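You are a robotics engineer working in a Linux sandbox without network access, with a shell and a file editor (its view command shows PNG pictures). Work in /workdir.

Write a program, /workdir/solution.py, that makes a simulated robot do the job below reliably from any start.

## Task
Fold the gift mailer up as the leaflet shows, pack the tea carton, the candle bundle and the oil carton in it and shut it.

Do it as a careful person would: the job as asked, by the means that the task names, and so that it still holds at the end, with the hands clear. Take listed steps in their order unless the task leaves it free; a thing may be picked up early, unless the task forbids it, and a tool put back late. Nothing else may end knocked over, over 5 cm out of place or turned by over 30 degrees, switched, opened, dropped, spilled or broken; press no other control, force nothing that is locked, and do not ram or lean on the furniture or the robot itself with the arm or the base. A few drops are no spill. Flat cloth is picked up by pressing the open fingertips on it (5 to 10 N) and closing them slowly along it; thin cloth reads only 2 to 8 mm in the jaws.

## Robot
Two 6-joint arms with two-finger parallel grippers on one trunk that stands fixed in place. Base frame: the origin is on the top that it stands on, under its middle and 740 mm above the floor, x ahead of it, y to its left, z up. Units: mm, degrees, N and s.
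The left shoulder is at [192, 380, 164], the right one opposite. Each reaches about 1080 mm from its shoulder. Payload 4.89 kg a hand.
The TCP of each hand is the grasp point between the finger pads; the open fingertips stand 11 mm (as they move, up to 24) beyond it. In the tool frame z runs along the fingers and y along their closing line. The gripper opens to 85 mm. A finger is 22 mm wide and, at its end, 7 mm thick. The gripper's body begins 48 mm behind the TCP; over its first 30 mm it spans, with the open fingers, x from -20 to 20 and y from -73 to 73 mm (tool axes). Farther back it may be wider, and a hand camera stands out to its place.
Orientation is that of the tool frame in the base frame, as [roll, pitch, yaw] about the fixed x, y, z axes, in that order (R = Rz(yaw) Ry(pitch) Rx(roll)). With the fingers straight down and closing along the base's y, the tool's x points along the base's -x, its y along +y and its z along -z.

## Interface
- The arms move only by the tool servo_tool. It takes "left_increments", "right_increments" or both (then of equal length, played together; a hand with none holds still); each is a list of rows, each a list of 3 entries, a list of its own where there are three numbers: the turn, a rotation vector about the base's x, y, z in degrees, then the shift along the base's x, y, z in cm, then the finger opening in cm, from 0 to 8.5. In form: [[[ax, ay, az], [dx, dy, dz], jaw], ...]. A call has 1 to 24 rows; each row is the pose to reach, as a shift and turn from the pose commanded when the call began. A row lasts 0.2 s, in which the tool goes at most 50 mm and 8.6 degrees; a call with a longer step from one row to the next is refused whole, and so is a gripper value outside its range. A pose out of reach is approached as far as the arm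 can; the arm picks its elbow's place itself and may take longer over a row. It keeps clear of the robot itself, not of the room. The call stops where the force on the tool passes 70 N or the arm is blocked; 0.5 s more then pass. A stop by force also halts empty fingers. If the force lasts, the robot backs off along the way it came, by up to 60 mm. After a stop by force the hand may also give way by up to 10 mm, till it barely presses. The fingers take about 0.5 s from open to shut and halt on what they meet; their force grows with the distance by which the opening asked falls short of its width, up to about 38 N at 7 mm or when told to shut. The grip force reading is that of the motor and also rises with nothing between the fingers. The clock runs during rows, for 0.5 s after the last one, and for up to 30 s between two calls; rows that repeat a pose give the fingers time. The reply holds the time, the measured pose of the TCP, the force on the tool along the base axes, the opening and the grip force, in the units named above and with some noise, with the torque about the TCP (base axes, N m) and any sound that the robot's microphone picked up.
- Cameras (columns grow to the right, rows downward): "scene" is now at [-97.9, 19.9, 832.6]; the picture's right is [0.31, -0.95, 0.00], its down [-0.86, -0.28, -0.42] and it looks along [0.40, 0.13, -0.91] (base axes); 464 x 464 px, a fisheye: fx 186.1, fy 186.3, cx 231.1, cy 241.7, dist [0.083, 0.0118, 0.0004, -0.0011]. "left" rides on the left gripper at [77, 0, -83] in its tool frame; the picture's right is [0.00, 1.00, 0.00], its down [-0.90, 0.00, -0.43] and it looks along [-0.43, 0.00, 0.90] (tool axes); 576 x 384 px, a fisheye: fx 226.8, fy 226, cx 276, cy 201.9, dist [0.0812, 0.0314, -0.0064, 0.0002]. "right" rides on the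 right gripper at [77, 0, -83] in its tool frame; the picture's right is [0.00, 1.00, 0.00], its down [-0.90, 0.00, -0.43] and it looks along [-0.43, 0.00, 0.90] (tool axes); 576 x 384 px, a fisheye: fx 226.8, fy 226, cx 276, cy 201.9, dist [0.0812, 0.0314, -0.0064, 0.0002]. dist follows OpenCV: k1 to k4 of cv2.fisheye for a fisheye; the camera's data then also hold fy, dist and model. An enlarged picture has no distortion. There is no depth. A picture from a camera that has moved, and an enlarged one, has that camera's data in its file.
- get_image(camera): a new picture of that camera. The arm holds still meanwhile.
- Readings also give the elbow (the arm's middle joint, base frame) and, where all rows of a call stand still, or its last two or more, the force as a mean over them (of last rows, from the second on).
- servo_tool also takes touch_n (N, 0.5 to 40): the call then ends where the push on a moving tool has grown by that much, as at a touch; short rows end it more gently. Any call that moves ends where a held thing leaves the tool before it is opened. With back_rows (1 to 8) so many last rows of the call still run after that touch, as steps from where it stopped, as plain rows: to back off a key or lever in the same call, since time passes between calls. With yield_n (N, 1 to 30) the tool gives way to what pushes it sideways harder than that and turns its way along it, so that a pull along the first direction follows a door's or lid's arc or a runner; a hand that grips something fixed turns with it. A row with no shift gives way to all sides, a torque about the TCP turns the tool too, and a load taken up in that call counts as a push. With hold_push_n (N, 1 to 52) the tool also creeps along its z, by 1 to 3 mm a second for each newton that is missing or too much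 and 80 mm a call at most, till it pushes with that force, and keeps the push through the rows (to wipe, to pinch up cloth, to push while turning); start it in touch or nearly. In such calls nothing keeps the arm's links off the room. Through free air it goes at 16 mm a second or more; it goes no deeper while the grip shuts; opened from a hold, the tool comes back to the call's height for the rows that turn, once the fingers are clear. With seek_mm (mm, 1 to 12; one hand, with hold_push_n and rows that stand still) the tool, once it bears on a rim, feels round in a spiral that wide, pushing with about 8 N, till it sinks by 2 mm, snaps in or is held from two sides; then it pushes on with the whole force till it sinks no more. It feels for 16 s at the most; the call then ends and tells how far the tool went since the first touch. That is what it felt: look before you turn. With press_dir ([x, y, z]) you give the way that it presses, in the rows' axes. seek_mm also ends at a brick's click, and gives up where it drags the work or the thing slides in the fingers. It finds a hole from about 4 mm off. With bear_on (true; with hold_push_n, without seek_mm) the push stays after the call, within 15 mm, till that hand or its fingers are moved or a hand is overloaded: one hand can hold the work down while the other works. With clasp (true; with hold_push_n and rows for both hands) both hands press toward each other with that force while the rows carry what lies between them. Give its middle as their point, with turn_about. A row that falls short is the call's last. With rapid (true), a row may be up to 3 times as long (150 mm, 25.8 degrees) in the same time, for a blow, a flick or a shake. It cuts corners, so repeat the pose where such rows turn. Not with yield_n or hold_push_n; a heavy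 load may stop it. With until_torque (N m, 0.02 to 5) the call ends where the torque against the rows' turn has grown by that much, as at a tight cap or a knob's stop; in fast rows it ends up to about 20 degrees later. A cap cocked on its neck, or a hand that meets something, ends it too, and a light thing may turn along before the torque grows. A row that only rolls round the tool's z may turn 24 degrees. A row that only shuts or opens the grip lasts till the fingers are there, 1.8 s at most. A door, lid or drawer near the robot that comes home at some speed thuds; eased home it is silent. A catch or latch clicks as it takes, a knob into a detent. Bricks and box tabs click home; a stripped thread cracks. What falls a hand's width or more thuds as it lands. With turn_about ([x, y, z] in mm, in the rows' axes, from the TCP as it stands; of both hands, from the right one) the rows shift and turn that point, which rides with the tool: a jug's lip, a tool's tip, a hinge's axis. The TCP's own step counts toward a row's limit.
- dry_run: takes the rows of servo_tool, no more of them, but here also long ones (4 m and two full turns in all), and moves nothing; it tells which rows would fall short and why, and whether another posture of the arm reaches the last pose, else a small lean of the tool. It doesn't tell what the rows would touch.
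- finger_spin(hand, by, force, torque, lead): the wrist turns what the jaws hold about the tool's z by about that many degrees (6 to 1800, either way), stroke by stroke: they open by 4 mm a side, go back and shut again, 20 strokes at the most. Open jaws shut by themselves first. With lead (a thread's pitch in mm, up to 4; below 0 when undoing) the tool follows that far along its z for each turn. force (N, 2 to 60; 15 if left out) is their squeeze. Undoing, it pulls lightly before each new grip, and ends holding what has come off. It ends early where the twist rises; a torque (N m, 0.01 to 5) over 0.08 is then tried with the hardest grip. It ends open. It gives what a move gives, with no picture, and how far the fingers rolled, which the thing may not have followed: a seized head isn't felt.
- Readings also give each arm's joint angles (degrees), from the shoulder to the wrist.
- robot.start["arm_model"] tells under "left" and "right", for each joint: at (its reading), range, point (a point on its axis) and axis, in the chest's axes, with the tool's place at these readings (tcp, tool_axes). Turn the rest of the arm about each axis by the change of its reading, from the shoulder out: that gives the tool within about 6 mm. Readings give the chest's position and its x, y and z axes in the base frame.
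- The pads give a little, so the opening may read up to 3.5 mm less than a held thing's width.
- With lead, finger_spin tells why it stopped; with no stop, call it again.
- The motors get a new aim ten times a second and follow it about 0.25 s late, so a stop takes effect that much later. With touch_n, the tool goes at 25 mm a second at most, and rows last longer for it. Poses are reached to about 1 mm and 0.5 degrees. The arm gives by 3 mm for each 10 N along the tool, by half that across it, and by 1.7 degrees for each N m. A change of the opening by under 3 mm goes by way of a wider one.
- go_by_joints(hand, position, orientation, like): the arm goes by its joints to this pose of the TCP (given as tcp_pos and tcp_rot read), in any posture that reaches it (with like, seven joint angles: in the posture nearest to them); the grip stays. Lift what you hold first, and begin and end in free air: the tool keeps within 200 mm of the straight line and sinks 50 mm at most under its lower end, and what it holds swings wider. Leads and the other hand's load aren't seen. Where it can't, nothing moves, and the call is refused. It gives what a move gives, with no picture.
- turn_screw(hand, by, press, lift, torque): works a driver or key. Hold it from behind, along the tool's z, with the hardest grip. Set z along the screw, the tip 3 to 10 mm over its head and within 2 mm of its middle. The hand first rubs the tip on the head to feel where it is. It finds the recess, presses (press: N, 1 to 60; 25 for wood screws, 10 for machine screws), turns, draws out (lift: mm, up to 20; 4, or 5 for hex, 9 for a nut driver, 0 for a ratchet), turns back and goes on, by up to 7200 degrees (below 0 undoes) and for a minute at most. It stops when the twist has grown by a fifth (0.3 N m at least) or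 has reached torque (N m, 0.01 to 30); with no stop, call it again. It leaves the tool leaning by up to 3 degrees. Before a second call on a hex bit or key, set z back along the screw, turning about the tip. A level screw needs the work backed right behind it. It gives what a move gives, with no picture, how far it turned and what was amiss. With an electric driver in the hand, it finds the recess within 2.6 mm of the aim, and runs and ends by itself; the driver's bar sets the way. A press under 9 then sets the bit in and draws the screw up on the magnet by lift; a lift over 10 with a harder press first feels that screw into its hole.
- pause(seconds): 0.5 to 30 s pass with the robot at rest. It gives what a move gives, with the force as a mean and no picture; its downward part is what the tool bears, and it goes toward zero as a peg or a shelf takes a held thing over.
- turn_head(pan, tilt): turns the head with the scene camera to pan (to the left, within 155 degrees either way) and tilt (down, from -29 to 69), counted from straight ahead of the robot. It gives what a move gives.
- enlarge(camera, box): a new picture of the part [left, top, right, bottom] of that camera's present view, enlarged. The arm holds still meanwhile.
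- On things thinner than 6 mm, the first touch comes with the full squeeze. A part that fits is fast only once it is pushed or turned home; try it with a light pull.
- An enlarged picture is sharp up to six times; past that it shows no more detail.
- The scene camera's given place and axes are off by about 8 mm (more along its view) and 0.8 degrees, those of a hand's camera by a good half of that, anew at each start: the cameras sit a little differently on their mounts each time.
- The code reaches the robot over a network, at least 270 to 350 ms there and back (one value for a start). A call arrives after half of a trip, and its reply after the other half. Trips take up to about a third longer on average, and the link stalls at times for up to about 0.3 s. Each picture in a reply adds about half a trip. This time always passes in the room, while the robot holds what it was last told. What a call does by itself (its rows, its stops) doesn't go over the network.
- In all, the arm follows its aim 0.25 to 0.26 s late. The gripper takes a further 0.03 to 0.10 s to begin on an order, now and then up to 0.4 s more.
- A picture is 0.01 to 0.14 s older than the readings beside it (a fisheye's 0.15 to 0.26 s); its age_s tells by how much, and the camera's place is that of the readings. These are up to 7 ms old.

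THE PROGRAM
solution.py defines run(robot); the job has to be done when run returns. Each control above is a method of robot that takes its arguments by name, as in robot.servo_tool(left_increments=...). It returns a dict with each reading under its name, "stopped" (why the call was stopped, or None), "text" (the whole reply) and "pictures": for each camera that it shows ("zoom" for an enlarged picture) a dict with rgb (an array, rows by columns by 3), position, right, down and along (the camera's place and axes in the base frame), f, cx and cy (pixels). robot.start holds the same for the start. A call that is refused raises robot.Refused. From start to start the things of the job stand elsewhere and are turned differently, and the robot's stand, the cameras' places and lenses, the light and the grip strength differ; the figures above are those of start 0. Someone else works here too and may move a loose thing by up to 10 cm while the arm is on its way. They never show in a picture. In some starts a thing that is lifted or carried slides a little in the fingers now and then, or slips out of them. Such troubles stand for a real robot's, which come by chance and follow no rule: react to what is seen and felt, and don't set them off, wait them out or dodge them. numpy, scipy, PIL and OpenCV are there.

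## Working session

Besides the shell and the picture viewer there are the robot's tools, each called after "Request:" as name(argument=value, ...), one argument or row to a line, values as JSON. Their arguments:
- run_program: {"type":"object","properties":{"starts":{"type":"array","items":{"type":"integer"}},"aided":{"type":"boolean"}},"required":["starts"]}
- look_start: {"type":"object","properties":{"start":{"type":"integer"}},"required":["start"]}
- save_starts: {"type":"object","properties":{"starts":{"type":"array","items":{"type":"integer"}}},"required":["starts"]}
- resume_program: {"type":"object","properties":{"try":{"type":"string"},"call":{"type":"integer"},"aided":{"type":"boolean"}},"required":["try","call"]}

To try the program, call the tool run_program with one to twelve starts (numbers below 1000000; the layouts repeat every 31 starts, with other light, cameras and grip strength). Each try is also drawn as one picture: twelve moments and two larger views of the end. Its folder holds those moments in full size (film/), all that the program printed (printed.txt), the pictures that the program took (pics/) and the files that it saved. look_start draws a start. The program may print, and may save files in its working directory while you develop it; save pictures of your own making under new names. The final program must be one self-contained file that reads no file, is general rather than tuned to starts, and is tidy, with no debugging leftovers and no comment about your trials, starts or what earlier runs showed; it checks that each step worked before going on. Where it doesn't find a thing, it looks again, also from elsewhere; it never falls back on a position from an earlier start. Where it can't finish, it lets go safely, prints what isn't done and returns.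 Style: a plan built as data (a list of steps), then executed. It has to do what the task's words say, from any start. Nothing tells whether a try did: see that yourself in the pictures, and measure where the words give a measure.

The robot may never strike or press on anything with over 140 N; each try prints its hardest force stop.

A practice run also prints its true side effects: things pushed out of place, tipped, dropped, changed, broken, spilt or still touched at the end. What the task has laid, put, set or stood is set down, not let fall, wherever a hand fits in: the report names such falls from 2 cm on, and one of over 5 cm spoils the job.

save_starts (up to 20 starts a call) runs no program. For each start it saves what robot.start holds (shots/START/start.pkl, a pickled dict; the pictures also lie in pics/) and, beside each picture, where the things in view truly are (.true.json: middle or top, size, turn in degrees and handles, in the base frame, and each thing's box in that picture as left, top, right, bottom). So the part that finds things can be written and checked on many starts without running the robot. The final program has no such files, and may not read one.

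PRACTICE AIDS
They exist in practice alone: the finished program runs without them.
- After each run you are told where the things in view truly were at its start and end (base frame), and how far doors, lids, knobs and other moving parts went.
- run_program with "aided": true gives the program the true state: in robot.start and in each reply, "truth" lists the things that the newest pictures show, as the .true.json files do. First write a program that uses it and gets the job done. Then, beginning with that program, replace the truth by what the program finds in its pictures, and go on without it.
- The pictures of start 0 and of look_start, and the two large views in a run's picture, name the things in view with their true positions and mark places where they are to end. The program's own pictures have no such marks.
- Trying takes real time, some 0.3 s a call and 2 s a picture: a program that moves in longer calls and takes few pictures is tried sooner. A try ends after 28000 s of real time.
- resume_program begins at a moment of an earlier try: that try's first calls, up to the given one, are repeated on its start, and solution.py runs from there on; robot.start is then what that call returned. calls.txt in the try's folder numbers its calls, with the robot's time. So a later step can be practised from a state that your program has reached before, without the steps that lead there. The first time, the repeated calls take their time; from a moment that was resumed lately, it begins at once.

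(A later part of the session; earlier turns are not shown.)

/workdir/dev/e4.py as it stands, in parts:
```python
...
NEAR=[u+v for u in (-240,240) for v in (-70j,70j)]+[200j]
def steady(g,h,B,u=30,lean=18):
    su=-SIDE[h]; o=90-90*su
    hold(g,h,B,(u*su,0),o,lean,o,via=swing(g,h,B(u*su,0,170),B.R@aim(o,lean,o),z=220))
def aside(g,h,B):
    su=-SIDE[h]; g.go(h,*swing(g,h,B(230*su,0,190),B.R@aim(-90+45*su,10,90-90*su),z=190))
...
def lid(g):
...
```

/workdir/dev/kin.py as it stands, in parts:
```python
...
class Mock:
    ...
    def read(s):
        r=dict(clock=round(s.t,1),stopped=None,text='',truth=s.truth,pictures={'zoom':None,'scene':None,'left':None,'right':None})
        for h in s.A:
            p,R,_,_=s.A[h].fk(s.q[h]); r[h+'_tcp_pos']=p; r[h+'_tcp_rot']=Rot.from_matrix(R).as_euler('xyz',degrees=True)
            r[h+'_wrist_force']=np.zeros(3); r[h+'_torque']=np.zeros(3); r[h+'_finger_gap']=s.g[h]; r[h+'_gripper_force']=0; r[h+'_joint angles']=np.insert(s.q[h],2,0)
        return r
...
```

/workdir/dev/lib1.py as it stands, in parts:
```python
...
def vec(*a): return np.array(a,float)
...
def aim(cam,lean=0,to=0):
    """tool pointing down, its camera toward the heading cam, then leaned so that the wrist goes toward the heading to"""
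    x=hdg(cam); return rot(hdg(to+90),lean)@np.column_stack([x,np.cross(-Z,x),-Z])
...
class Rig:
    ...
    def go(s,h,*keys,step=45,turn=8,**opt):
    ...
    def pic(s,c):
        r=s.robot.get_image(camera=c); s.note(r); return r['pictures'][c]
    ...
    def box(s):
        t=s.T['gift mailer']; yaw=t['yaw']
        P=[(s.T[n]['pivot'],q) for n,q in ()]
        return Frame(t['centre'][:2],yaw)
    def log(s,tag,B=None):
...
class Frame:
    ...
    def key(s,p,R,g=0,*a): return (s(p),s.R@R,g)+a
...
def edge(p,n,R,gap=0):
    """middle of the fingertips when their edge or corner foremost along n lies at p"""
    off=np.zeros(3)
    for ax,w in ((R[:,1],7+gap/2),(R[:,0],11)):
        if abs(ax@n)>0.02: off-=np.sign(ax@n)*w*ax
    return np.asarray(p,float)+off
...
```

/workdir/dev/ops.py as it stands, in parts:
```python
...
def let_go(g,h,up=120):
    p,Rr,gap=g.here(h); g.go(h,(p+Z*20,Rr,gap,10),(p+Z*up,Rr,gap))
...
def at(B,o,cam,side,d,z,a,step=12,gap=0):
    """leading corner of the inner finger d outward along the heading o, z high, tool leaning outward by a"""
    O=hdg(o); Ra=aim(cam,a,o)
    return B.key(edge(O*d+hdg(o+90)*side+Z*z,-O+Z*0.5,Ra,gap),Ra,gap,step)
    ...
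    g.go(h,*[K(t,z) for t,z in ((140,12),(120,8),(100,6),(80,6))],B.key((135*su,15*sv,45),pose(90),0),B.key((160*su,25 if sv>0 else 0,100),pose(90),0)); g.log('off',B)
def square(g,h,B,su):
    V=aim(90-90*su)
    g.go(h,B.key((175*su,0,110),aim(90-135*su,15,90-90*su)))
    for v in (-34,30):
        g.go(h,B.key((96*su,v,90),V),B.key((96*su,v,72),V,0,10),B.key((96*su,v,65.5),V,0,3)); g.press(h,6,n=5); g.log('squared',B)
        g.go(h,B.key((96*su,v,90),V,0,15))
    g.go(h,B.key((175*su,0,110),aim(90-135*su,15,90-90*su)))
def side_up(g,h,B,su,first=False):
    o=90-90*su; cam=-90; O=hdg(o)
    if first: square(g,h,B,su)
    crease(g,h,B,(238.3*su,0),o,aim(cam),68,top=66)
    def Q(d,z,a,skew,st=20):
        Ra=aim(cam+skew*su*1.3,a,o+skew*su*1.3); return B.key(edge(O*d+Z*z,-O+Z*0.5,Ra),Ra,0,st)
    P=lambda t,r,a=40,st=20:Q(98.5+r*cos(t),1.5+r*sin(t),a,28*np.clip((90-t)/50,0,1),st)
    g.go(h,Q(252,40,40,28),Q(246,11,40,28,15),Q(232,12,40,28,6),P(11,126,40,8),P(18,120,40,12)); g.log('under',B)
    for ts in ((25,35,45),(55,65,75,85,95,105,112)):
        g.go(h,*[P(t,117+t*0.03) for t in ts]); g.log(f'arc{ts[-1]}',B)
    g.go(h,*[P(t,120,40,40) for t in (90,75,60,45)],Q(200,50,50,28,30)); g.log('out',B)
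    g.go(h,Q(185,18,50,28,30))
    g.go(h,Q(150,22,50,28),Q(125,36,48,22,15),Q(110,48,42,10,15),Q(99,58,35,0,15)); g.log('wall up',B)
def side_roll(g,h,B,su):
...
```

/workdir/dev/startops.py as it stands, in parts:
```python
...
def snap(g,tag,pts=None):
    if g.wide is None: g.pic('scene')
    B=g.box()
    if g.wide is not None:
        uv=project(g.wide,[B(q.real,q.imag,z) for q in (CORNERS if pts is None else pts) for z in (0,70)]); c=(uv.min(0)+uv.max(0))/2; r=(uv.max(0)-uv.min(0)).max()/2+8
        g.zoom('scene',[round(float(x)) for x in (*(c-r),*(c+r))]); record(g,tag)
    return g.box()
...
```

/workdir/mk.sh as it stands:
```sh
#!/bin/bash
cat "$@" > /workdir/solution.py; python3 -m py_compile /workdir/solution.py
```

Request:
resume_program(
  try="060_start5",
  call=115,
  aided=true,
)

```text
start 5: the program ran to its end; ended at 495 s after 61 calls; force stops 1, the hardest at 70 N; side effects: gift is still touched; gift left side is still touched; gift left inner is still touched; picture: runs/061_start5/film.png
truly, at the start (base frame, mm): gift mailer middle [247.0, 394.0, 2.0], turned 96.0 degrees; tea carton middle [161.0, 732.0, 18.0], turned 86.0 degrees; gift mailer inside top [243.0, 394.0, 3.0], turned 96.0 degrees; candle bundle middle [320.0, 716.0, 18.0], turned 81.0 degrees; oil carton middle [240.0, 724.0, 20.0], turned 86.0 degrees; order board middle [245.0, 723.0, 4.0], turned 84.0 degrees; gift mailer left inner wall middle [269.0, 189.0, 2.0], turned to 0.0 degrees (shut 90.0, open 0.0); gift mailer left front ear middle [354.0, 282.0, 2.0], turned to -0.0 degrees (shut 90.0, open 0.0); gift mailer left wall top middle [265.0, 225.0, 2.0], turned to 0.0 degrees (shut 90.0, open 0.0); gift mailer left outer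 wall middle [261.0, 263.0, 2.0], turned to 0.0 degrees (shut 90.0, open 0.0); gift mailer right inner wall middle [226.0, 600.0, 2.0], turned to 0.0 degrees (shut 90.0, open 0.0)
truly, at the end (base frame, mm): gift mailer middle [317.0, 5.0, 2.0], turned -91.0 degrees; tea carton middle [161.0, 732.0, 18.0], turned 86.0 degrees; gift mailer inside top [321.0, 5.0, 3.0], turned -91.0 degrees; candle bundle middle [320.0, 716.0, 18.0], turned 81.0 degrees; oil carton middle [240.0, 724.0, 20.0], turned 86.0 degrees; gift mailer left inner wall middle [317.0, 81.0, 48.0], turned to 109.8 degrees (shut 90.0, open 0.0); gift mailer left wall top middle [318.0, 102.0, 72.0], turned to 34.5 degrees (shut 90.0, open 0.0); gift mailer left outer wall middle [318.0, 104.0, 36.0], turned to 89.3 degrees (shut 90.0, open 0.0); gift mailer left back ear middle [359.0, 100.0, 40.0], turned to 89.4 degrees (shut 90.0, open 0.0); gift mailer left front ear middle [276.0, 101.0, 39.0], turned to 89.4 degrees (shut 90.0, open 0.0); gift mailer right front ear middle [275.0, -89.0, 39.0], turned to 91.2 degrees (shut 90.0, open 0.0); gift mailer right back ear middle [359.0, -98.0, 39.0], turned to 73.4 degrees (shut 90.0, open 0.0); gift mailer back wall middle [386.0, 5.0, 35.0], turned to 77.2 degrees (shut 90.0, open 0.0); gift mailer front wall middle [248.0, 6.0, 35.0], turned to 78.2 degrees (shut 90.0, open 0.0); gift mailer right outer wall middle [315.0, -127.0, 2.0], turned to 0.2 degrees (shut 90.0, open 0.0); gift mailer right wall top middle [315.0, -164.0, 2.0], turned to -0.1 degrees (shut 90.0, open 0.0)
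truly, parts that move: gift mailer left inner wall turns from 90 (shut) to 0 (open) degrees: 0 at the start, 0 to 109.8 on the way, 109.8 at the end; gift mailer left front ear turns from 90 (shut) to 0 (open) degrees: -0 at the start, -23.7 to 150.3 on the way, 89.4 at the end; gift mailer left wall top turns from 90 (shut) to 0 (open) degrees: 0 at the start, -0.9 to 44.5 on the way, 34.5 at the end; gift mailer left outer wall turns from 90 (shut) to 0 (open) degrees: 0 at the start, 0 to 93.8 on the way, 89.3 at the end; gift mailer right inner wall turns from 90 (shut) to 0 (open) degrees: 0 at the start, 0 to 0.1 on the way, -0 at the end; gift mailer right wall top turns from 90 (shut) to 0 (open) degrees: 0 at the start, -0.1 to 0 on the way, -0.1 at the end; gift mailer right front ear turns from 90 (shut) to 0 (open) degrees: -0 at the start, -23.7 to 156.4 on the way, 91.2 at the end; gift mailer right outer wall turns from 90 (shut) to 0 (open) degrees: 0 at the start, 0 to 0.4 on the way, 0.2 at the end
69 LFE=88 RBE=73 RFE=92
[43] squared t=449.6 L:-95.6,31.0,54.5 F(0.0,0.1,-0.5) g0 R:32.4,3.0,5.7 F(1.2,-4.9,39.5) g0 | 317,-2,2 y-90 t0 BW=76 FW=80 LBE=69 LFE=88 LLWG=-1 RBE=73 RFE=92
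[47] table t=458.6 L:-253.4,-2.2,-0.1 F(0.9,1.9,2.3) g0 R:32.3,3.1,5.7 F(0.9,-4.7,38.8) g0 | 317,-2,2 y-90 t0 BW=76 FW=80 LFE=88 L=-34 RBE=73 RFE=92
[48] edge t=460.4 L:-244.4,-2.4,-0.2 F(-8.7,-0.4,3.5) g0 R:32.3,3.2,5.7 F(1.5,-4.0,38.7) g0 | 317,-2,2 y-90 t0 BW=76 FW=80 LBE=70 LFE=88 RBE=73 RFE=92
[50] lifted t=467.5 L:-203.4,-2.2,63.2 F(-2.7,-0.8,3.1) g0 R:32.4,3.3,5.7 F(2.6,-4.1,38.3) g0 | 318,-2,2 y-90 t0 BW=76 FW=80 LBE=70 LFE=88 LIW=56 LWT=12 RBE=73 RFE=92
[51] let go t=469.1 L:-258.1,-4.1,46.0 F(0.1,-0.6,0.3) g0 R:32.4,3.3,5.7 F(2.7,-3.3,39.4) g0 | 318,-2,2 y-90 t0 BW=76 FW=80 LFE=88 LIW=24 LWT=-1 L=-34 RBE=73 RFE=92
[52] under t=473.6 L:-222.9,-3.5,31.1 F(-0.8,0.0,0.0) g0 R:32.4,3.3,5.7 F(1.6,-5.2,38.0) g0 | 318,-2,2 y-90 t0 BW=76 FW=80 LBE=70 LFE=88 LIW=35 LOW=5 LWT=5 RBE=73 RFE=92
[53] arc45 t=475.5 L:-192.5,-8.3,81.4 F(-1.5,0.8,-1.2) g0 R:32.4,3.4,5.7 F(2.8,-3.7,38.4) g0 | 318,-2,2 y-90 t0 BW=76 FW=80 LBE=70 LFE=88 LIW=44 LOW=22 LWT=9 RBE=73 RFE=92
[54] arc112 t=478.9 L:-58.6,-0.7,110.1 F(-0.0,-0.7,0.4) g0 R:32.4,3.4,5.7 F(1.1,-4.1,38.4) g0 | 318,-2,2 y-90 t0 BW=76 FW=80 LBE=88 LFE=89 LIW=47 LLWG=-1 LOW=86 LWT=10 RBE=73 RFE=92
[55] out t=481.7 L:-212.2,-6.0,44.1 F(0.0,0.8,0.3) g0 R:32.3,3.4,5.7 F(2.9,-3.5,37.2) g0 | 318,-2,2 y-90 t0 BW=76 FW=80 LBE=87 LFE=88 LIW=26 LOW=40 LWT=1 RBE=73 RFE=92
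[57] wall up t=485.8 L:-103.1,0.2,54.9 F(-3.6,-0.5,-1.1) g0 R:32.4,3.7,5.7 F(0.9,-2.9,38.3) g0 | 318,-2,2 y-90 t0 BW=76 FW=79 LBE=98 LFE=100 LIW=24 LLWG=-1 LOW=92 LWT=1 RBE=73 RFE=92
[58] roll195 t=489.0 L:-85.4,0.5,63.3 F(-1.8,-0.8,3.2) g34 R:32.4,3.7,5.7 F(2.1,-3.3,38.3) g0 | 318,-2,2 y-90 t0 BW=76 FW=79 LBE=106 LFE=112 LIW=52 LLWG=-1 LOW=94 LWT=44 RBE=73 RFE=92
[59] roll255 t=491.9 L:-80.5,1.6,38.7 F(17.2,1.5,16.2) g48 R:32.4,3.8,5.7 F(2.1,-3.8,37.5) g0 | 318,-2,2 y-90 t0 BW=76 FW=78 LBE=89 LFE=89 LIW=109 LOW=89 LWT=34 RBE=73 RFE=92
STOP stopped in row 3 (left hand): the held thing left the tool; the commanded pose is now the measured one
STOP stopped in row 4 (right hand): the force on the tool passed its limit at 70 N (the readings are from after the stop); the commanded pose is now the me
[61] stop t=494.8 L:324.5,85.3,36.8 F(-0.7,0.7,-0.1) g51 R:320.4,-34.6,7.2 F(1.5,0.0,1.1) g0 | 317,5,2 y-90 t0 BW=77 FW=78 LBE=89 LFE=89 LIW=110 LOW=89 LWT=34 RBE=73 RFE=91
ABORT force
```

```bash
cd /workdir; cut -c1-220 runs/061_start5/printed.txt | head -42; grep -n "roll255\|light\|press\|BW pushed\|FW pushed\|squared\|wall up" runs/04[0-4]_start0/printed.txt | cut -c1-250
```

```text
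[5] hold t=328.3 L:-30.2,-0.9,5.7 F(-5.0,-8.1,39.2) g0 R:786.1,35.4,299.6 F(-0.1,0.0,0.3) g0 | 315,-2,2 y-90 t0 BW=83 FW=85 LBE=-42 LFE=-10 L=-32 RFE=-10
[8] behind t=338.5 L:-30.0,-0.5,5.7 F(-2.9,-8.2,41.8) g0 R:114.4,106.2,15.2 F(-0.7,0.2,1.1) g0 | 315,-2,2 y-90 t0 BW=83 FW=85 LBE=-42 LFE=-10 RBE=-36
[9] ear70 t=342.2 L:-30.0,-0.3,5.7 F(-3.2,-8.0,41.3) g0 R:121.6,26.8,26.7 F(1.1,0.1,-0.9) g0 | 315,-2,2 y-90 t0 BW=84 FW=85 LBE=-42 LFE=-10 RBE=70 RFE=-10
[10] ear t=344.7 L:-30.0,-0.3,5.7 F(-4.1,-8.7,41.8) g0 R:65.4,33.3,22.4 F(3.6,-3.5,1.4) g0 | 315,-2,2 y-90 t0 BW=82 FW=85 LBE=-41 LFE=-10 L=-34 RBE=154 RFE=-10 RLWG=-7
[11] dwell t=350.5 L:-30.0,-0.4,5.8 F(-3.3,-7.3,40.1) g0 R:65.3,33.6,22.4 F(1.5,-1.8,2.0) g0 | 316,-2,2 y-90 t0 BW=82 FW=85 LBE=-41 LFE=-10 L=-34 RBE=154 RFE=-10 RLWG=-7
[12] off t=353.5 L:-30.0,-0.3,5.8 F(-3.5,-7.1,41.6) g0 R:158.9,24.5,100.3 F(1.4,0.5,-0.2) g0 | 316,-2,2 y-90 t0 BW=82 FW=85 LBE=-41 LFE=-10 RBE=91 RLWG=-2
[13] behind t=359.0 L:-29.9,-0.2,5.8 F(-2.4,-6.8,40.8) g0 R:121.0,-107.2,10.7 F(0.2,-0.3,1.0) g0 | 316,-3,2 y-90 t0 BW=82 FW=85 LBE=-41 LFE=-10 L=-34 RBE=91 RFE=-10
[14] ear70 t=363.3 L:-29.8,-0.1,5.8 F(-3.0,-5.7,41.4) g0 R:119.0,-23.1,21.1 F(0.9,-0.8,-0.2) g0 | 316,-3,2 y-90 t0 BW=82 FW=84 LBE=-41 LFE=-10 RBE=91 RFE=75
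[15] ear t=366.4 L:-29.8,0.0,5.8 F(-3.1,-4.6,40.8) g0 R:53.7,-30.7,18.7 F(-0.3,0.6,-0.3) g0 | 316,-3,2 y-90 t0 BW=83 FW=80 LBE=-41 LFE=-10 L=-34 RBE=91 RFE=156
[16] dwell t=372.2 L:-29.7,0.2,5.8 F(-2.1,-6.1,40.6) g0 R:53.9,-30.5,18.7 F(0.5,1.2,1.1) g0 | 316,-3,2 y-90 t0 BW=83 FW=80 LBE=-41 LFE=-10 L=-34 RBE=91 RFE=156
[17] off t=375.9 L:-29.7,0.3,5.7 F(-2.6,-5.7,40.8) g0 R:159.8,1.9,99.4 F(-0.2,0.1,0.2) g0 | 316,-3,2 y-90 t0 BW=83 FW=80 LBE=-41 LFE=-10 RBE=73 RFE=92 RLWG=-2
[23] hold t=390.0 L:-229.6,0.5,187.6 F(-0.6,0.0,-0.9) g0 R:31.8,2.5,5.7 F(2.7,-7.6,36.3) g0 | 316,-2,2 y-90 t0 BW=83 FW=80 LBE=-41 L=-34 RBE=73 RFE=92 RLWG=-2
[26] behind t=397.0 L:-113.2,107.3,14.4 F(0.8,-1.3,0.8) g0 R:32.7,2.7,5.7 F(3.4,-8.5,40.3) g0 | 316,-2,2 y-90 t0 BW=83 FW=80 LBE=-39 RBE=73 RFE=92
[27] ear70 t=400.6 L:-120.0,27.2,24.3 F(-0.8,0.1,-0.4) g0 R:32.7,2.8,5.7 F(2.9,-8.2,41.0) g0 | 316,-2,2 y-90 t0 BW=90 FW=80 LBE=70 LFE=-10 RBE=73 RFE=92
[28] ear t=403.1 L:-63.8,34.5,22.6 F(-1.2,-0.9,1.3) g0 R:32.6,2.9,5.7 F(2.5,-6.7,39.8) g0 | 316,-2,2 y-90 t0 BW=77 FW=80 LBE=149 LFE=-10 LLWG=-1 L=-34 RBE=73 RFE=92
[29] dwell t=408.9 L:-63.8,34.4,22.5 F(-1.0,0.1,0.9) g0 R:32.5,3.0,5.7 F(3.0,-6.8,39.0) g0 | 317,-2,2 y-90 t0 BW=77 FW=80 LBE=148 LFE=-10 LLWG=-1 L=-34 RBE=73 RFE=92
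[30] off t=411.9 L:-161.0,21.1,101.6 F(-0.5,-0.1,0.7) g0 R:32.6,3.1,5.7 F(3.3,-7.5,39.7) g0 | 317,-2,2 y-90 t0 BW=77 FW=80 LBE=87 LLWG=-1 RBE=73 RFE=92
[31] behind t=417.4 L:-118.7,-103.5,8.8 F(0.7,-0.0,0.5) g0 R:32.6,3.3,5.7 F(2.5,-7.5,38.8) g0 | 317,-2,2 y-90 t0 BW=77 FW=80 LBE=87 LFE=-10 RBE=73 RFE=92
[32] ear70 t=421.8 L:-119.2,-24.2,21.0 F(-0.6,0.0,-1.0) g0 R:32.5,3.4,5.7 F(2.5,-6.4,39.2) g0 | 317,-2,2 y-90 t0 BW=77 FW=83 LBE=87 LFE=74 RBE=73 RFE=92
[33] ear t=424.8 L:-58.0,-28.5,19.7 F(-0.7,1.8,-0.3) g0 R:32.5,3.5,5.7 F(2.7,-6.8,39.5) g0 | 317,-2,2 y-90 t0 BW=76 FW=80 LBE=87 LFE=150 L=-34 RBE=73 RFE=92
[34] dwell t=430.6 L:-58.1,-28.4,19.7 F(-0.5,-0.1,0.1) g0 R:32.5,3.6,5.7 F(1.6,-6.4,38.8) g0 | 317,-2,2 y-90 t0 BW=76 FW=80 LBE=87 LFE=150 L=-34 RBE=73 RFE=92
[35] off t=434.3 L:-160.7,-3.4,99.7 F(-0.3,-0.1,0.7) g0 R:32.4,3.7,5.7 F(3.0,-5.6,39.5) g0 | 317,-2,2 y-90 t0 BW=76 FW=80 LBE=69 LFE=88 RBE=73 RFE=92
[40] squared t=444.2 L:-95.1,-34.4,68.3 F(-1.0,2.1,5.6) g0 R:32.4,2.9,5.7 F(2.4,-5.8,38.6) g0 | 317,-2,2 y-90 t0 BW=76 FW=80 LBE=69 LFE=88 RBE=73 RFE=92
[43] squared t=449.6 L:-95.6,31.0,54.5 F(0.0,0.1,-0.5) g0 R:32.4,3.0,5.7 F(1.2,-4.9,39.5) g0 | 317,-2,2 y-90 t0 BW=76 FW=80 LBE=69 LFE=88 LLWG=-1 RBE=73 RFE=92
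[47] table t=458.6 L:-253.4,-2.2,-0.1 F(0.9,1.9,2.3) g0 R:32.3,3.1,5.7 F(0.9,-4.7,38.8) g0 | 317,-2,2 y-90 t0 BW=76 FW=80 LFE=88 L=-34 RBE=73 RFE=92
[48] edge t=460.4 L:-244.4,-2.4,-0.2 F(-8.7,-0.4,3.5) g0 R:32.3,3.2,5.7 F(1.5,-4.0,38.7) g0 | 317,-2,2 y-90 t0 BW=76 FW=80 LBE=70 LFE=88 RBE=73 RFE=92
[50] lifted t=467.5 L:-203.4,-2.2,63.2 F(-2.7,-0.8,3.1) g0 R:32.4,3.3,5.7 F(2.6,-4.1,38.3) g0 | 318,-2,2 y-90 t0 BW=76 FW=80 LBE=70 LFE=88 LIW=56 LWT=12 RBE=73 RFE=92
[51] let go t=469.1 L:-258.1,-4.1,46.0 F(0.1,-0.6,0.3) g0 R:32.4,3.3,5.7 F(2.7,-3.3,39.4) g0 | 318,-2,2 y-90 t0 BW=76 FW=80 LFE=88 LIW=24 LWT=-1 L=-34 RBE=73 RFE=92
[52] under t=473.6 L:-222.9,-3.5,31.1 F(-0.8,0.0,0.0) g0 R:32.4,3.3,5.7 F(1.6,-5.2,38.0) g0 | 318,-2,2 y-90 t0 BW=76 FW=80 LBE=70 LFE=88 LIW=35 LOW=5 LWT=5 RBE=73 RFE=92
[53] arc45 t=475.5 L:-192.5,-8.3,81.4 F(-1.5,0.8,-1.2) g0 R:32.4,3.4,5.7 F(2.8,-3.7,38.4) g0 | 318,-2,2 y-90 t0 BW=76 FW=80 LBE=70 LFE=88 LIW=44 LOW=22 LWT=9 RBE=73 RFE=92
[54] arc112 t=478.9 L:-58.6,-0.7,110.1 F(-0.0,-0.7,0.4) g0 R:32.4,3.4,5.7 F(1.1,-4.1,38.4) g0 | 318,-2,2 y-90 t0 BW=76 FW=80 LBE=88 LFE=89 LIW=47 LLWG=-1 LOW=86 LWT=10 RBE=73 RFE=92
[55] out t=481.7 L:-212.2,-6.0,44.1 F(0.0,0.8,0.3) g0 R:32.3,3.4,5.7 F(2.9,-3.5,37.2) g0 | 318,-2,2 y-90 t0 BW=76 FW=80 LBE=87 LFE=88 LIW=26 LOW=40 LWT=1 RBE=73 RFE=92
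[57] wall up t=485.8 L:-103.1,0.2,54.9 F(-3.6,-0.5,-1.1) g0 R:32.4,3.7,5.7 F(0.9,-2.9,38.3) g0 | 318,-2,2 y-90 t0 BW=76 FW=79 LBE=98 LFE=100 LIW=24 LLWG=-1 LOW=92 LWT=1 RBE=73 RFE=92
[58] roll195 t=489.0 L:-85.4,0.5,63.3 F(-1.8,-0.8,3.2) g34 R:32.4,3.7,5.7 F(2.1,-3.3,38.3) g0 | 318,-2,2 y-90 t0 BW=76 FW=79 LBE=106 LFE=112 LIW=52 LLWG=-1 LOW=94 LWT=44 RBE=73 RFE=92
[59] roll255 t=491.9 L:-80.5,1.6,38.7 F(17.2,1.5,16.2) g48 R:32.4,3.8,5.7 F(2.1,-3.8,37.5) g0 | 318,-2,2 y-90 t0 BW=76 FW=78 LBE=89 LFE=89 LIW=109 LOW=89 LWT=34 RBE=73 RFE=92
STOP stopped in row 3 (left hand): the held thing left the tool; the commanded pose is now the measured one
STOP stopped in row 4 (right hand): the force on the tool passed its limit at 70 N (the readings are from after the stop); the commanded pose is now the me
[61] stop t=494.8 L:324.5,85.3,36.8 F(-0.7,0.7,-0.1) g51 R:320.4,-34.6,7.2 F(1.5,0.0,1.1) g0 | 317,5,2 y-90 t0 BW=77 FW=78 LBE=89 LFE=89 LIW=110 LOW=89 LWT=34 RBE=73 RFE=91
ABORT force

runs/040_start0/printed.txt:2:[2] press15 t=376.3 L:-94.8,-1.1,24.5 F(-6.3,-2.4,14.5) g9 R:29.8,2.7,5.7 F(2.0,-1.9,38.5) g0 | 304,-22,2 y-90 t0 BW=89 FW=90 LBE=90 LFE=90 LIW=121 LOW=90 LWT=59 L=-28 RBE=75 RFE=90
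runs/040_start0/printed.txt:3:[3] press25 t=378.8 L:-94.8,-1.0,24.4 F(-8.7,-3.5,25.9) g9 R:29.8,2.8,5.7 F(2.6,-2.1,37.6) g0 | 305,-22,2 y-90 t0 BW=89 FW=90 LBE=90 LFE=90 LIW=120 LOW=90 LWT=60 L=-28 RBE=75 RFE=90
runs/040_start0/printed.txt:4:[4] press35 t=381.3 L:-94.7,-0.9,24.3 F(-9.9,-4.2,34.9) g9 R:29.9,2.8,5.7 F(2.3,-1.0,36.7) g0 | 305,-22,2 y-90 t0 BW=89 FW=90 LBE=90 LFE=90 LIW=119 LOW=90 LWT=60 L=-28 RBE=75 RFE=90
runs/040_start0/printed.txt:5:[5] press45 t=383.8 L:-94.8,-0.8,23.6 F(-12.0,-6.6,43.9) g9 R:30.0,2.9,5.7 F(3.9,-2.0,38.1) g0 | 305,-22,2 y-90 t0 BW=89 FW=90 LBE=90 LFE=90 LIW=118 LOW=90 LWT=62 L=-28 RBE=75 RFE=90
runs/041_start0/printed.txt:4:[4] light t=378.4 L:-94.2,17.0,23.6 F(-1.5,-0.5,0.0) g11 R:29.7,2.7,5.7 F(2.7,-1.9,37.7) g0 | 304,-22,2 y-90 t0 BW=89 FW=90 LFE=90 LIW=122 LOW=90 LWT=55 L=-28 RBE=75 RFE=90 RLWG=-1
runs/041_start0/printed.txt:6:[5] press15 t=380.5 L:-94.4,17.8,14.3 F(-4.8,0.0,6.6) g10 R:29.7,2.8,5.7 F(1.7,-1.5,38.2) g0 | 305,-22,2 y-90 t0 BW=89 FW=90 LFE=90 LIW=120 LOW=90 LWT=58 L=-28 RBE=75 RFE=90 RLWG=-1
runs/041_start0/printed.txt:7:[6] press25 t=382.6 L:-94.6,18.3,7.0 F(-4.9,-0.5,23.6) g10 R:29.7,2.8,5.7 F(2.2,-1.1,39.0) g0 | 305,-22,2 y-90 t0 BW=89 FW=90 LFE=90 LIW=99 LOW=90 LWT=81 L=-28 RBE=75 RFE=90 RLWG=-1 <<click>>
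runs/041_start0/printed.txt:22:right_still pressing with: 40
runs/043_start0/printed.txt:10:[19] wall up t=431.0 L:-45.5,-2.8,3.6 F(-3.7,-3.8,39.1) g0 R:105.4,0.9,52.8 F(5.8,-1.4,-4.6) g0 | 305,-23,2 y-90 t0 BW=86 FW=90 LBE=90 LFE=90 LIW=98 LOW=90 LWT=82 RBE=91 RFE=91 RIW=24 ROW=90
runs/043_start0/printed.txt:13:[21] roll255 t=437.0 L:-45.8,-2.5,3.8 F(-3.8,-5.5,39.6) g0 R:88.7,0.9,30.4 F(-2.5,0.7,0.2) g27 | 305,-23,2 y-90 t0 BW=86 FW=90 LBE=90 LFE=90 LIW=98 LOW=90 LWT=82 RBE=90 RFE=90 RIW=59 ROW=89
runs/043_start0/printed.txt:14:[22] light t=439.2 L:-44.6,-0.0,3.8 F(-0.9,2.3,40.3) g0 R:95.3,16.9,31.1 F(3.9,-12.6,17.1) g12 | 311,-24,2 y-87 t0 BW=86 FW=90 LBE=90 LFE=90 LIW=98 LOW=90 LWT=82 RBE=90 RFE=90 RIW=108 ROW=90
runs/043_start0/printed.txt:15:[23] press20 t=441.4 L:-44.6,-0.0,3.8 F(-0.9,4.3,40.2) g0 R:95.6,19.3,27.1 F(3.7,-6.1,16.0) g11 | 311,-24,2 y-87 t0 BW=86 FW=90 LBE=90 LFE=90 LIW=98 LOW=90 LWT=82 RBE=90 RFE=90 RIW=110 ROW=90
runs/043_start0/printed.txt:16:[24] press25 t=443.4 L:-44.6,-0.0,3.8 F(-1.3,3.6,39.8) g0 R:95.8,20.9,17.9 F(6.8,-0.4,14.9) g11 | 311,-24,2 y-87 t0 BW=86 FW=90 LBE=90 LFE=90 LIW=98 LOW=90 LWT=82 RBE=90 RFE=90 RIW=101 ROW=90 <<click>>
runs/044_start0/printed.txt:24:[30] pressed t=546.7 L:-102.3,-8.8,68.3 F(-0.1,-0.4,14.5) g0 R:0.2,-48.9,74.6 F(0.2,1.3,4.7) g66 | 302,-26,2 y-91 t0 FW=84 LBE=90 LFE=90 LIW=98 LLWG=89 LOW=90 LWT=82 L=91 RFE=90 RLWG=89 TF=88
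```

```bash
cd /workdir; python3 - <<'E'
import re
s=open('dev/ops.py').read()
a=s.index('def square'); b=s.index('def side_up')
s=s[:a]+'''def square(g,h,B,su,skew=40):
    o=90-90*su; u=70*su; Ra=aim(o-skew*su,52,90-skew*su)
    W=lambda uu,d,z,st=30:B.key(edge(vec(uu*su,d,z),-Y+Z*0.5,Ra),Ra,0,st)
    g.go(h,W(230,80,70,45),W(175,120,22),W(110,115,22),W(72,85,38),W(70,61,42,5)); g.log('BW pushed',B)
    g.go(h,W(72,85,38),W(110,115,22),W(175,120,22),W(230,80,70),B.key((200*su,0,130),aim(o-45*su,15,o),0))
    F=lambda d,z,st=30:at(B,-90,o,60*su,d,z,10,st)
    g.go(h,F(90,130,45),F(90,52),F(61,52,6)); g.log('FW pushed',B)
    g.go(h,F(90,52),F(90,130),B.key((200*su,0,130),aim(o-45*su,15,o),0)); g.log('squared',B)
'''+s[b:]
open('dev/ops.py','w').write(s)
E
cat > dev/e8.py <<'E'
def job(g):
    g.wide=g.pic('scene'); B=g.box()
    side_up(g,L,B,-1,True); side_roll(g,L,B,-1); aside(g,L,B); B=snap(g,'left locked',NEAR)
    let_go(g,R); aside(g,R,B); steady(g,L,B,45,8); B=snap(g,'held',NEAR)
    side_up(g,R,B,1); side_roll(g,R,B,1); let_go(g,L); aside(g,R,B); aside(g,L,B); B=snap(g,'both locked',NEAR); g.log('end',B)
    lid(g)
E
grep -n enlarge runs/061_start5/calls.txt | tail -3; ./mk.sh dev/lib1.py dev/ops.py dev/startops.py dev/lidops.py dev/e4.py dev/e8.py
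```

```text
134:134 379.2 s enlarge
140:140 392.2 s enlarge
152:152 437.6 s enlarge
```

Request:
resume_program(
  try="061_start5",
  call=152,
  aided=true,
)

```text
start 5: the program ran to its end; ended at 682 s after 92 calls; force stops 0; side effects: none; picture: runs/062_start5/film.png
truly, at the start (base frame, mm): gift mailer middle [247.0, 394.0, 2.0], turned 96.0 degrees; tea carton middle [161.0, 732.0, 18.0], turned 86.0 degrees; gift mailer inside top [243.0, 394.0, 3.0], turned 96.0 degrees; candle bundle middle [320.0, 716.0, 18.0], turned 81.0 degrees; oil carton middle [240.0, 724.0, 20.0], turned 86.0 degrees; order board middle [245.0, 723.0, 4.0], turned 84.0 degrees; gift mailer left inner wall middle [269.0, 189.0, 2.0], turned to 0.0 degrees (shut 90.0, open 0.0); gift mailer left front ear middle [354.0, 282.0, 2.0], turned to -0.0 degrees (shut 90.0, open 0.0); gift mailer left wall top middle [265.0, 225.0, 2.0], turned to 0.0 degrees (shut 90.0, open 0.0); gift mailer left outer wall middle [261.0, 263.0, 2.0], turned to 0.0 degrees (shut 90.0, open 0.0); gift mailer right inner wall middle [226.0, 600.0, 2.0], turned to 0.0 degrees (shut 90.0, open 0.0)
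truly, at the end (base frame, mm): gift mailer middle [119.0, -19.0, 2.0], turned -84.0 degrees; tea carton middle [161.0, 732.0, 18.0], turned 86.0 degrees; gift mailer inside top [123.0, -18.0, 3.0], turned -84.0 degrees; candle bundle middle [320.0, 716.0, 18.0], turned 81.0 degrees; oil carton middle [240.0, 724.0, 20.0], turned 86.0 degrees; gift mailer right lid wing middle [160.0, -103.0, 129.0], turned to 88.0 degrees (shut 90.0, open 0.0); gift mailer left lid wing middle [143.0, 69.0, 129.0], turned to 93.6 degrees (shut 90.0, open 0.0); gift mailer right wall top middle [132.0, -158.0, 58.0], turned to 48.4 degrees (shut 90.0, open 0.0); gift mailer right inner wall middle [129.0, -125.0, 68.0], turned to 69.6 degrees (shut 90.0, open 0.0); gift mailer right back ear middle [161.0, -110.0, 34.0], turned to 89.2 degrees (shut 90.0, open 0.0); gift mailer lid middle [176.0, -13.0, 129.0], turned to 1.0 degrees (shut 90.0, open 0.0); gift mailer tuck flap middle [145.0, -16.0, 198.0], turned to 71.0 degrees (shut 90.0, open 0.0); gift mailer right outer wall middle [130.0, -138.0, 28.0], turned to 51.3 degrees (shut 90.0, open 0.0); gift mailer left back ear middle [142.0, 79.0, 34.0], turned to 89.6 degrees (shut 90.0, open 0.0); gift mailer left wall top middle [109.0, 76.0, 70.0], turned to 84.2 degrees (shut 90.0, open 0.0); gift mailer left outer wall middle [109.0, 79.0, 36.0], turned to 89.6 degrees (shut 90.0, open 0.0)
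truly, parts that move: gift mailer left inner wall turns from 90 (shut) to 0 (open) degrees: 0 at the start, 0 to 118.9 on the way, 95.1 at the end; gift mailer left front ear turns from 90 (shut) to 0 (open) degrees: -0 at the start, -10 to 150.3 on the way, 89.5 at the end; gift mailer left wall top turns from 90 (shut) to 0 (open) degrees: 0 at the start, -1.1 to 84.5 on the way, 84.2 at the end; gift mailer left outer wall turns from 90 (shut) to 0 (open) degrees: 0 at the start, 0 to 90.7 on the way, 89.6 at the end; gift mailer right inner wall turns from 90 (shut) to 0 (open) degrees: 0 at the start, 0 to 109.7 on the way, 69.6 at the end; gift mailer front wall turns from 90 (shut) to 0 (open) degrees: 85.4 at the start, 79.6 to 92.2 on the way, 86.1 at the end; gift mailer back wall turns from 90 (shut) to 0 (open) degrees: 83 at the start, 76.4 to 92.3 on the way, 91.1 at the end; gift mailer lid turns from 90 (shut) to 0 (open) degrees: -31.9 at the start, -53.1 to 13.2 on the way, 1 at the end
 RLWG=89 TF=123
[76] dwell t=647.0 L:-103.6,-9.1,65.6 F(-0.1,2.8,15.4) g0 R:1.4,139.3,144.2 F(-2.6,-3.8,-0.2) g3 | 317,-8,2 y-86 t0 BW=84 FW=86 LBE=90 LFE=90 LIW=95 LLWG=94 LOW=90 LWT=84 L=-52 RLWG=89 TF=123
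[77] lid up t=649.1 L:-104.0,-9.1,65.5 F(-1.6,2.1,14.1) g0 R:1.7,72.1,201.5 F(2.7,1.2,1.2) g4 | 317,-8,3 y-86 t1 BW=87 FW=86 LBE=90 LFE=90 LIW=95 LLWG=94 LOW=90 LWT=84 L=-15 RLWG=89 TF=73
[78] released t=651.3 L:-103.6,-9.2,65.5 F(0.2,1.9,14.5) g0 R:16.3,27.5,234.7 F(-0.2,0.0,0.0) g70 | 317,-8,2 y-86 t0 BW=87 FW=85 LBE=90 LFE=90 LIW=95 LLWG=94 LOW=90 LWT=84 L=-28 RLWG=89 TF=72
[80] behind lid t=656.1 L:-103.7,-9.3,65.5 F(-0.6,0.8,15.8) g0 R:-1.8,129.1,139.4 F(0.4,-0.3,-0.1) g0 | 317,-8,2 y-86 t0 BW=87 FW=85 LBE=90 LFE=90 LIW=95 LLWG=94 LOW=90 LWT=84 L=-28 RLWG=89 TF=72
[81] lid115 t=659.5 L:-103.2,-10.4,65.4 F(-0.8,-1.3,13.4) g0 R:1.4,29.5,158.1 F(2.0,5.4,3.7) g0 | 309,-10,3 y-90 t1 BW=91 FW=86 LBE=90 LFE=90 LIW=95 LLWG=94 LOW=90 LWT=84 L=13 RLWG=91 TF=72
[82] lid128 t=661.4 L:-103.2,-11.5,47.5 F(0.2,-0.2,1.0) g0 R:2.3,17.1,136.2 F(-0.1,0.6,-0.4) g0 | 278,-11,2 y-94 t0 BW=91 FW=86 LBE=90 LFE=90 LIW=95 LLWG=94 LOW=90 LWT=84 L=5 RLWG=89 TF=72
[83] lid134 t=663.1 L:-103.2,-11.5,47.4 F(-0.3,-0.3,0.0) g0 R:-0.3,-23.7,143.4 F(-0.3,-0.4,-0.5) g68 | 204,-12,2 y-88 t0 BW=91 LBE=90 LFE=90 LIW=95 LLWG=94 LOW=90 LWT=84 L=3 RBE=89 RLWG=89 TF=72
[84] tucked t=665.1 L:-103.2,-11.5,47.4 F(0.3,0.5,-0.6) g0 R:-1.1,-16.4,121.2 F(0.0,0.6,0.3) g42 | 169,-15,2 y-84 t0 BW=91 LBE=90 LIW=95 LLWG=94 LOW=90 LWT=84 L=4 RBE=89 RIW=72 RLWG=88 TF=71
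[85] lid160 t=667.0 L:-103.2,-11.5,47.4 F(0.1,-0.0,0.3) g0 R:0.9,-31.2,87.9 F(0.8,0.6,-0.2) g43 | 125,-19,2 y-85 t0 BW=91 LBE=90 LIW=95 LLWG=94 LOW=90 LWT=84 L=5 RBE=89 RIW=70 RLWG=88 TF=71
[86] lid177 t=669.6 L:-103.2,-11.4,47.4 F(0.8,0.9,0.0) g0 R:0.9,-48.3,80.5 F(0.1,-0.2,0.5) g66 | 119,-19,2 y-84 t0 BW=91 LBE=90 LIW=95 LLWG=94 LOW=90 LWT=84 L=1 RBE=89 RIW=70 RLWG=88 TF=71
[87] pressed t=671.6 L:-103.2,-11.5,47.4 F(0.6,0.7,0.9) g0 R:0.8,-48.3,57.2 F(0.4,-0.4,-0.1) g66 | 119,-19,2 y-84 t0 BW=91 LBE=90 LIW=95 LLWG=94 LOW=90 LWT=84 L=1 RBE=89 RIW=70 RLWG=88 TF=71
[88] up t=673.3 L:-103.2,-11.5,47.4 F(-0.5,-0.4,-0.5) g0 R:1.3,-47.9,118.9 F(0.1,-0.3,-0.8) g66 | 119,-19,2 y-84 t0 BW=91 LBE=90 LIW=95 LLWG=94 LOW=90 LWT=84 L=1 RBE=89 RIW=70 RLWG=88 TF=71
[92] end t=681.1 L:-230.5,-3.2,189.4 F(-0.1,0.0,0.1) g0 R:228.3,-2.2,186.7 F(0.1,-0.3,-1.3) g0 | 119,-19,2 y-84 t0 LBE=90 LLWG=94 LOW=90 LWT=84 L=1 RBE=89 RIW=70 RLWG=88 ROW=51 RWT=48 TF=71
```

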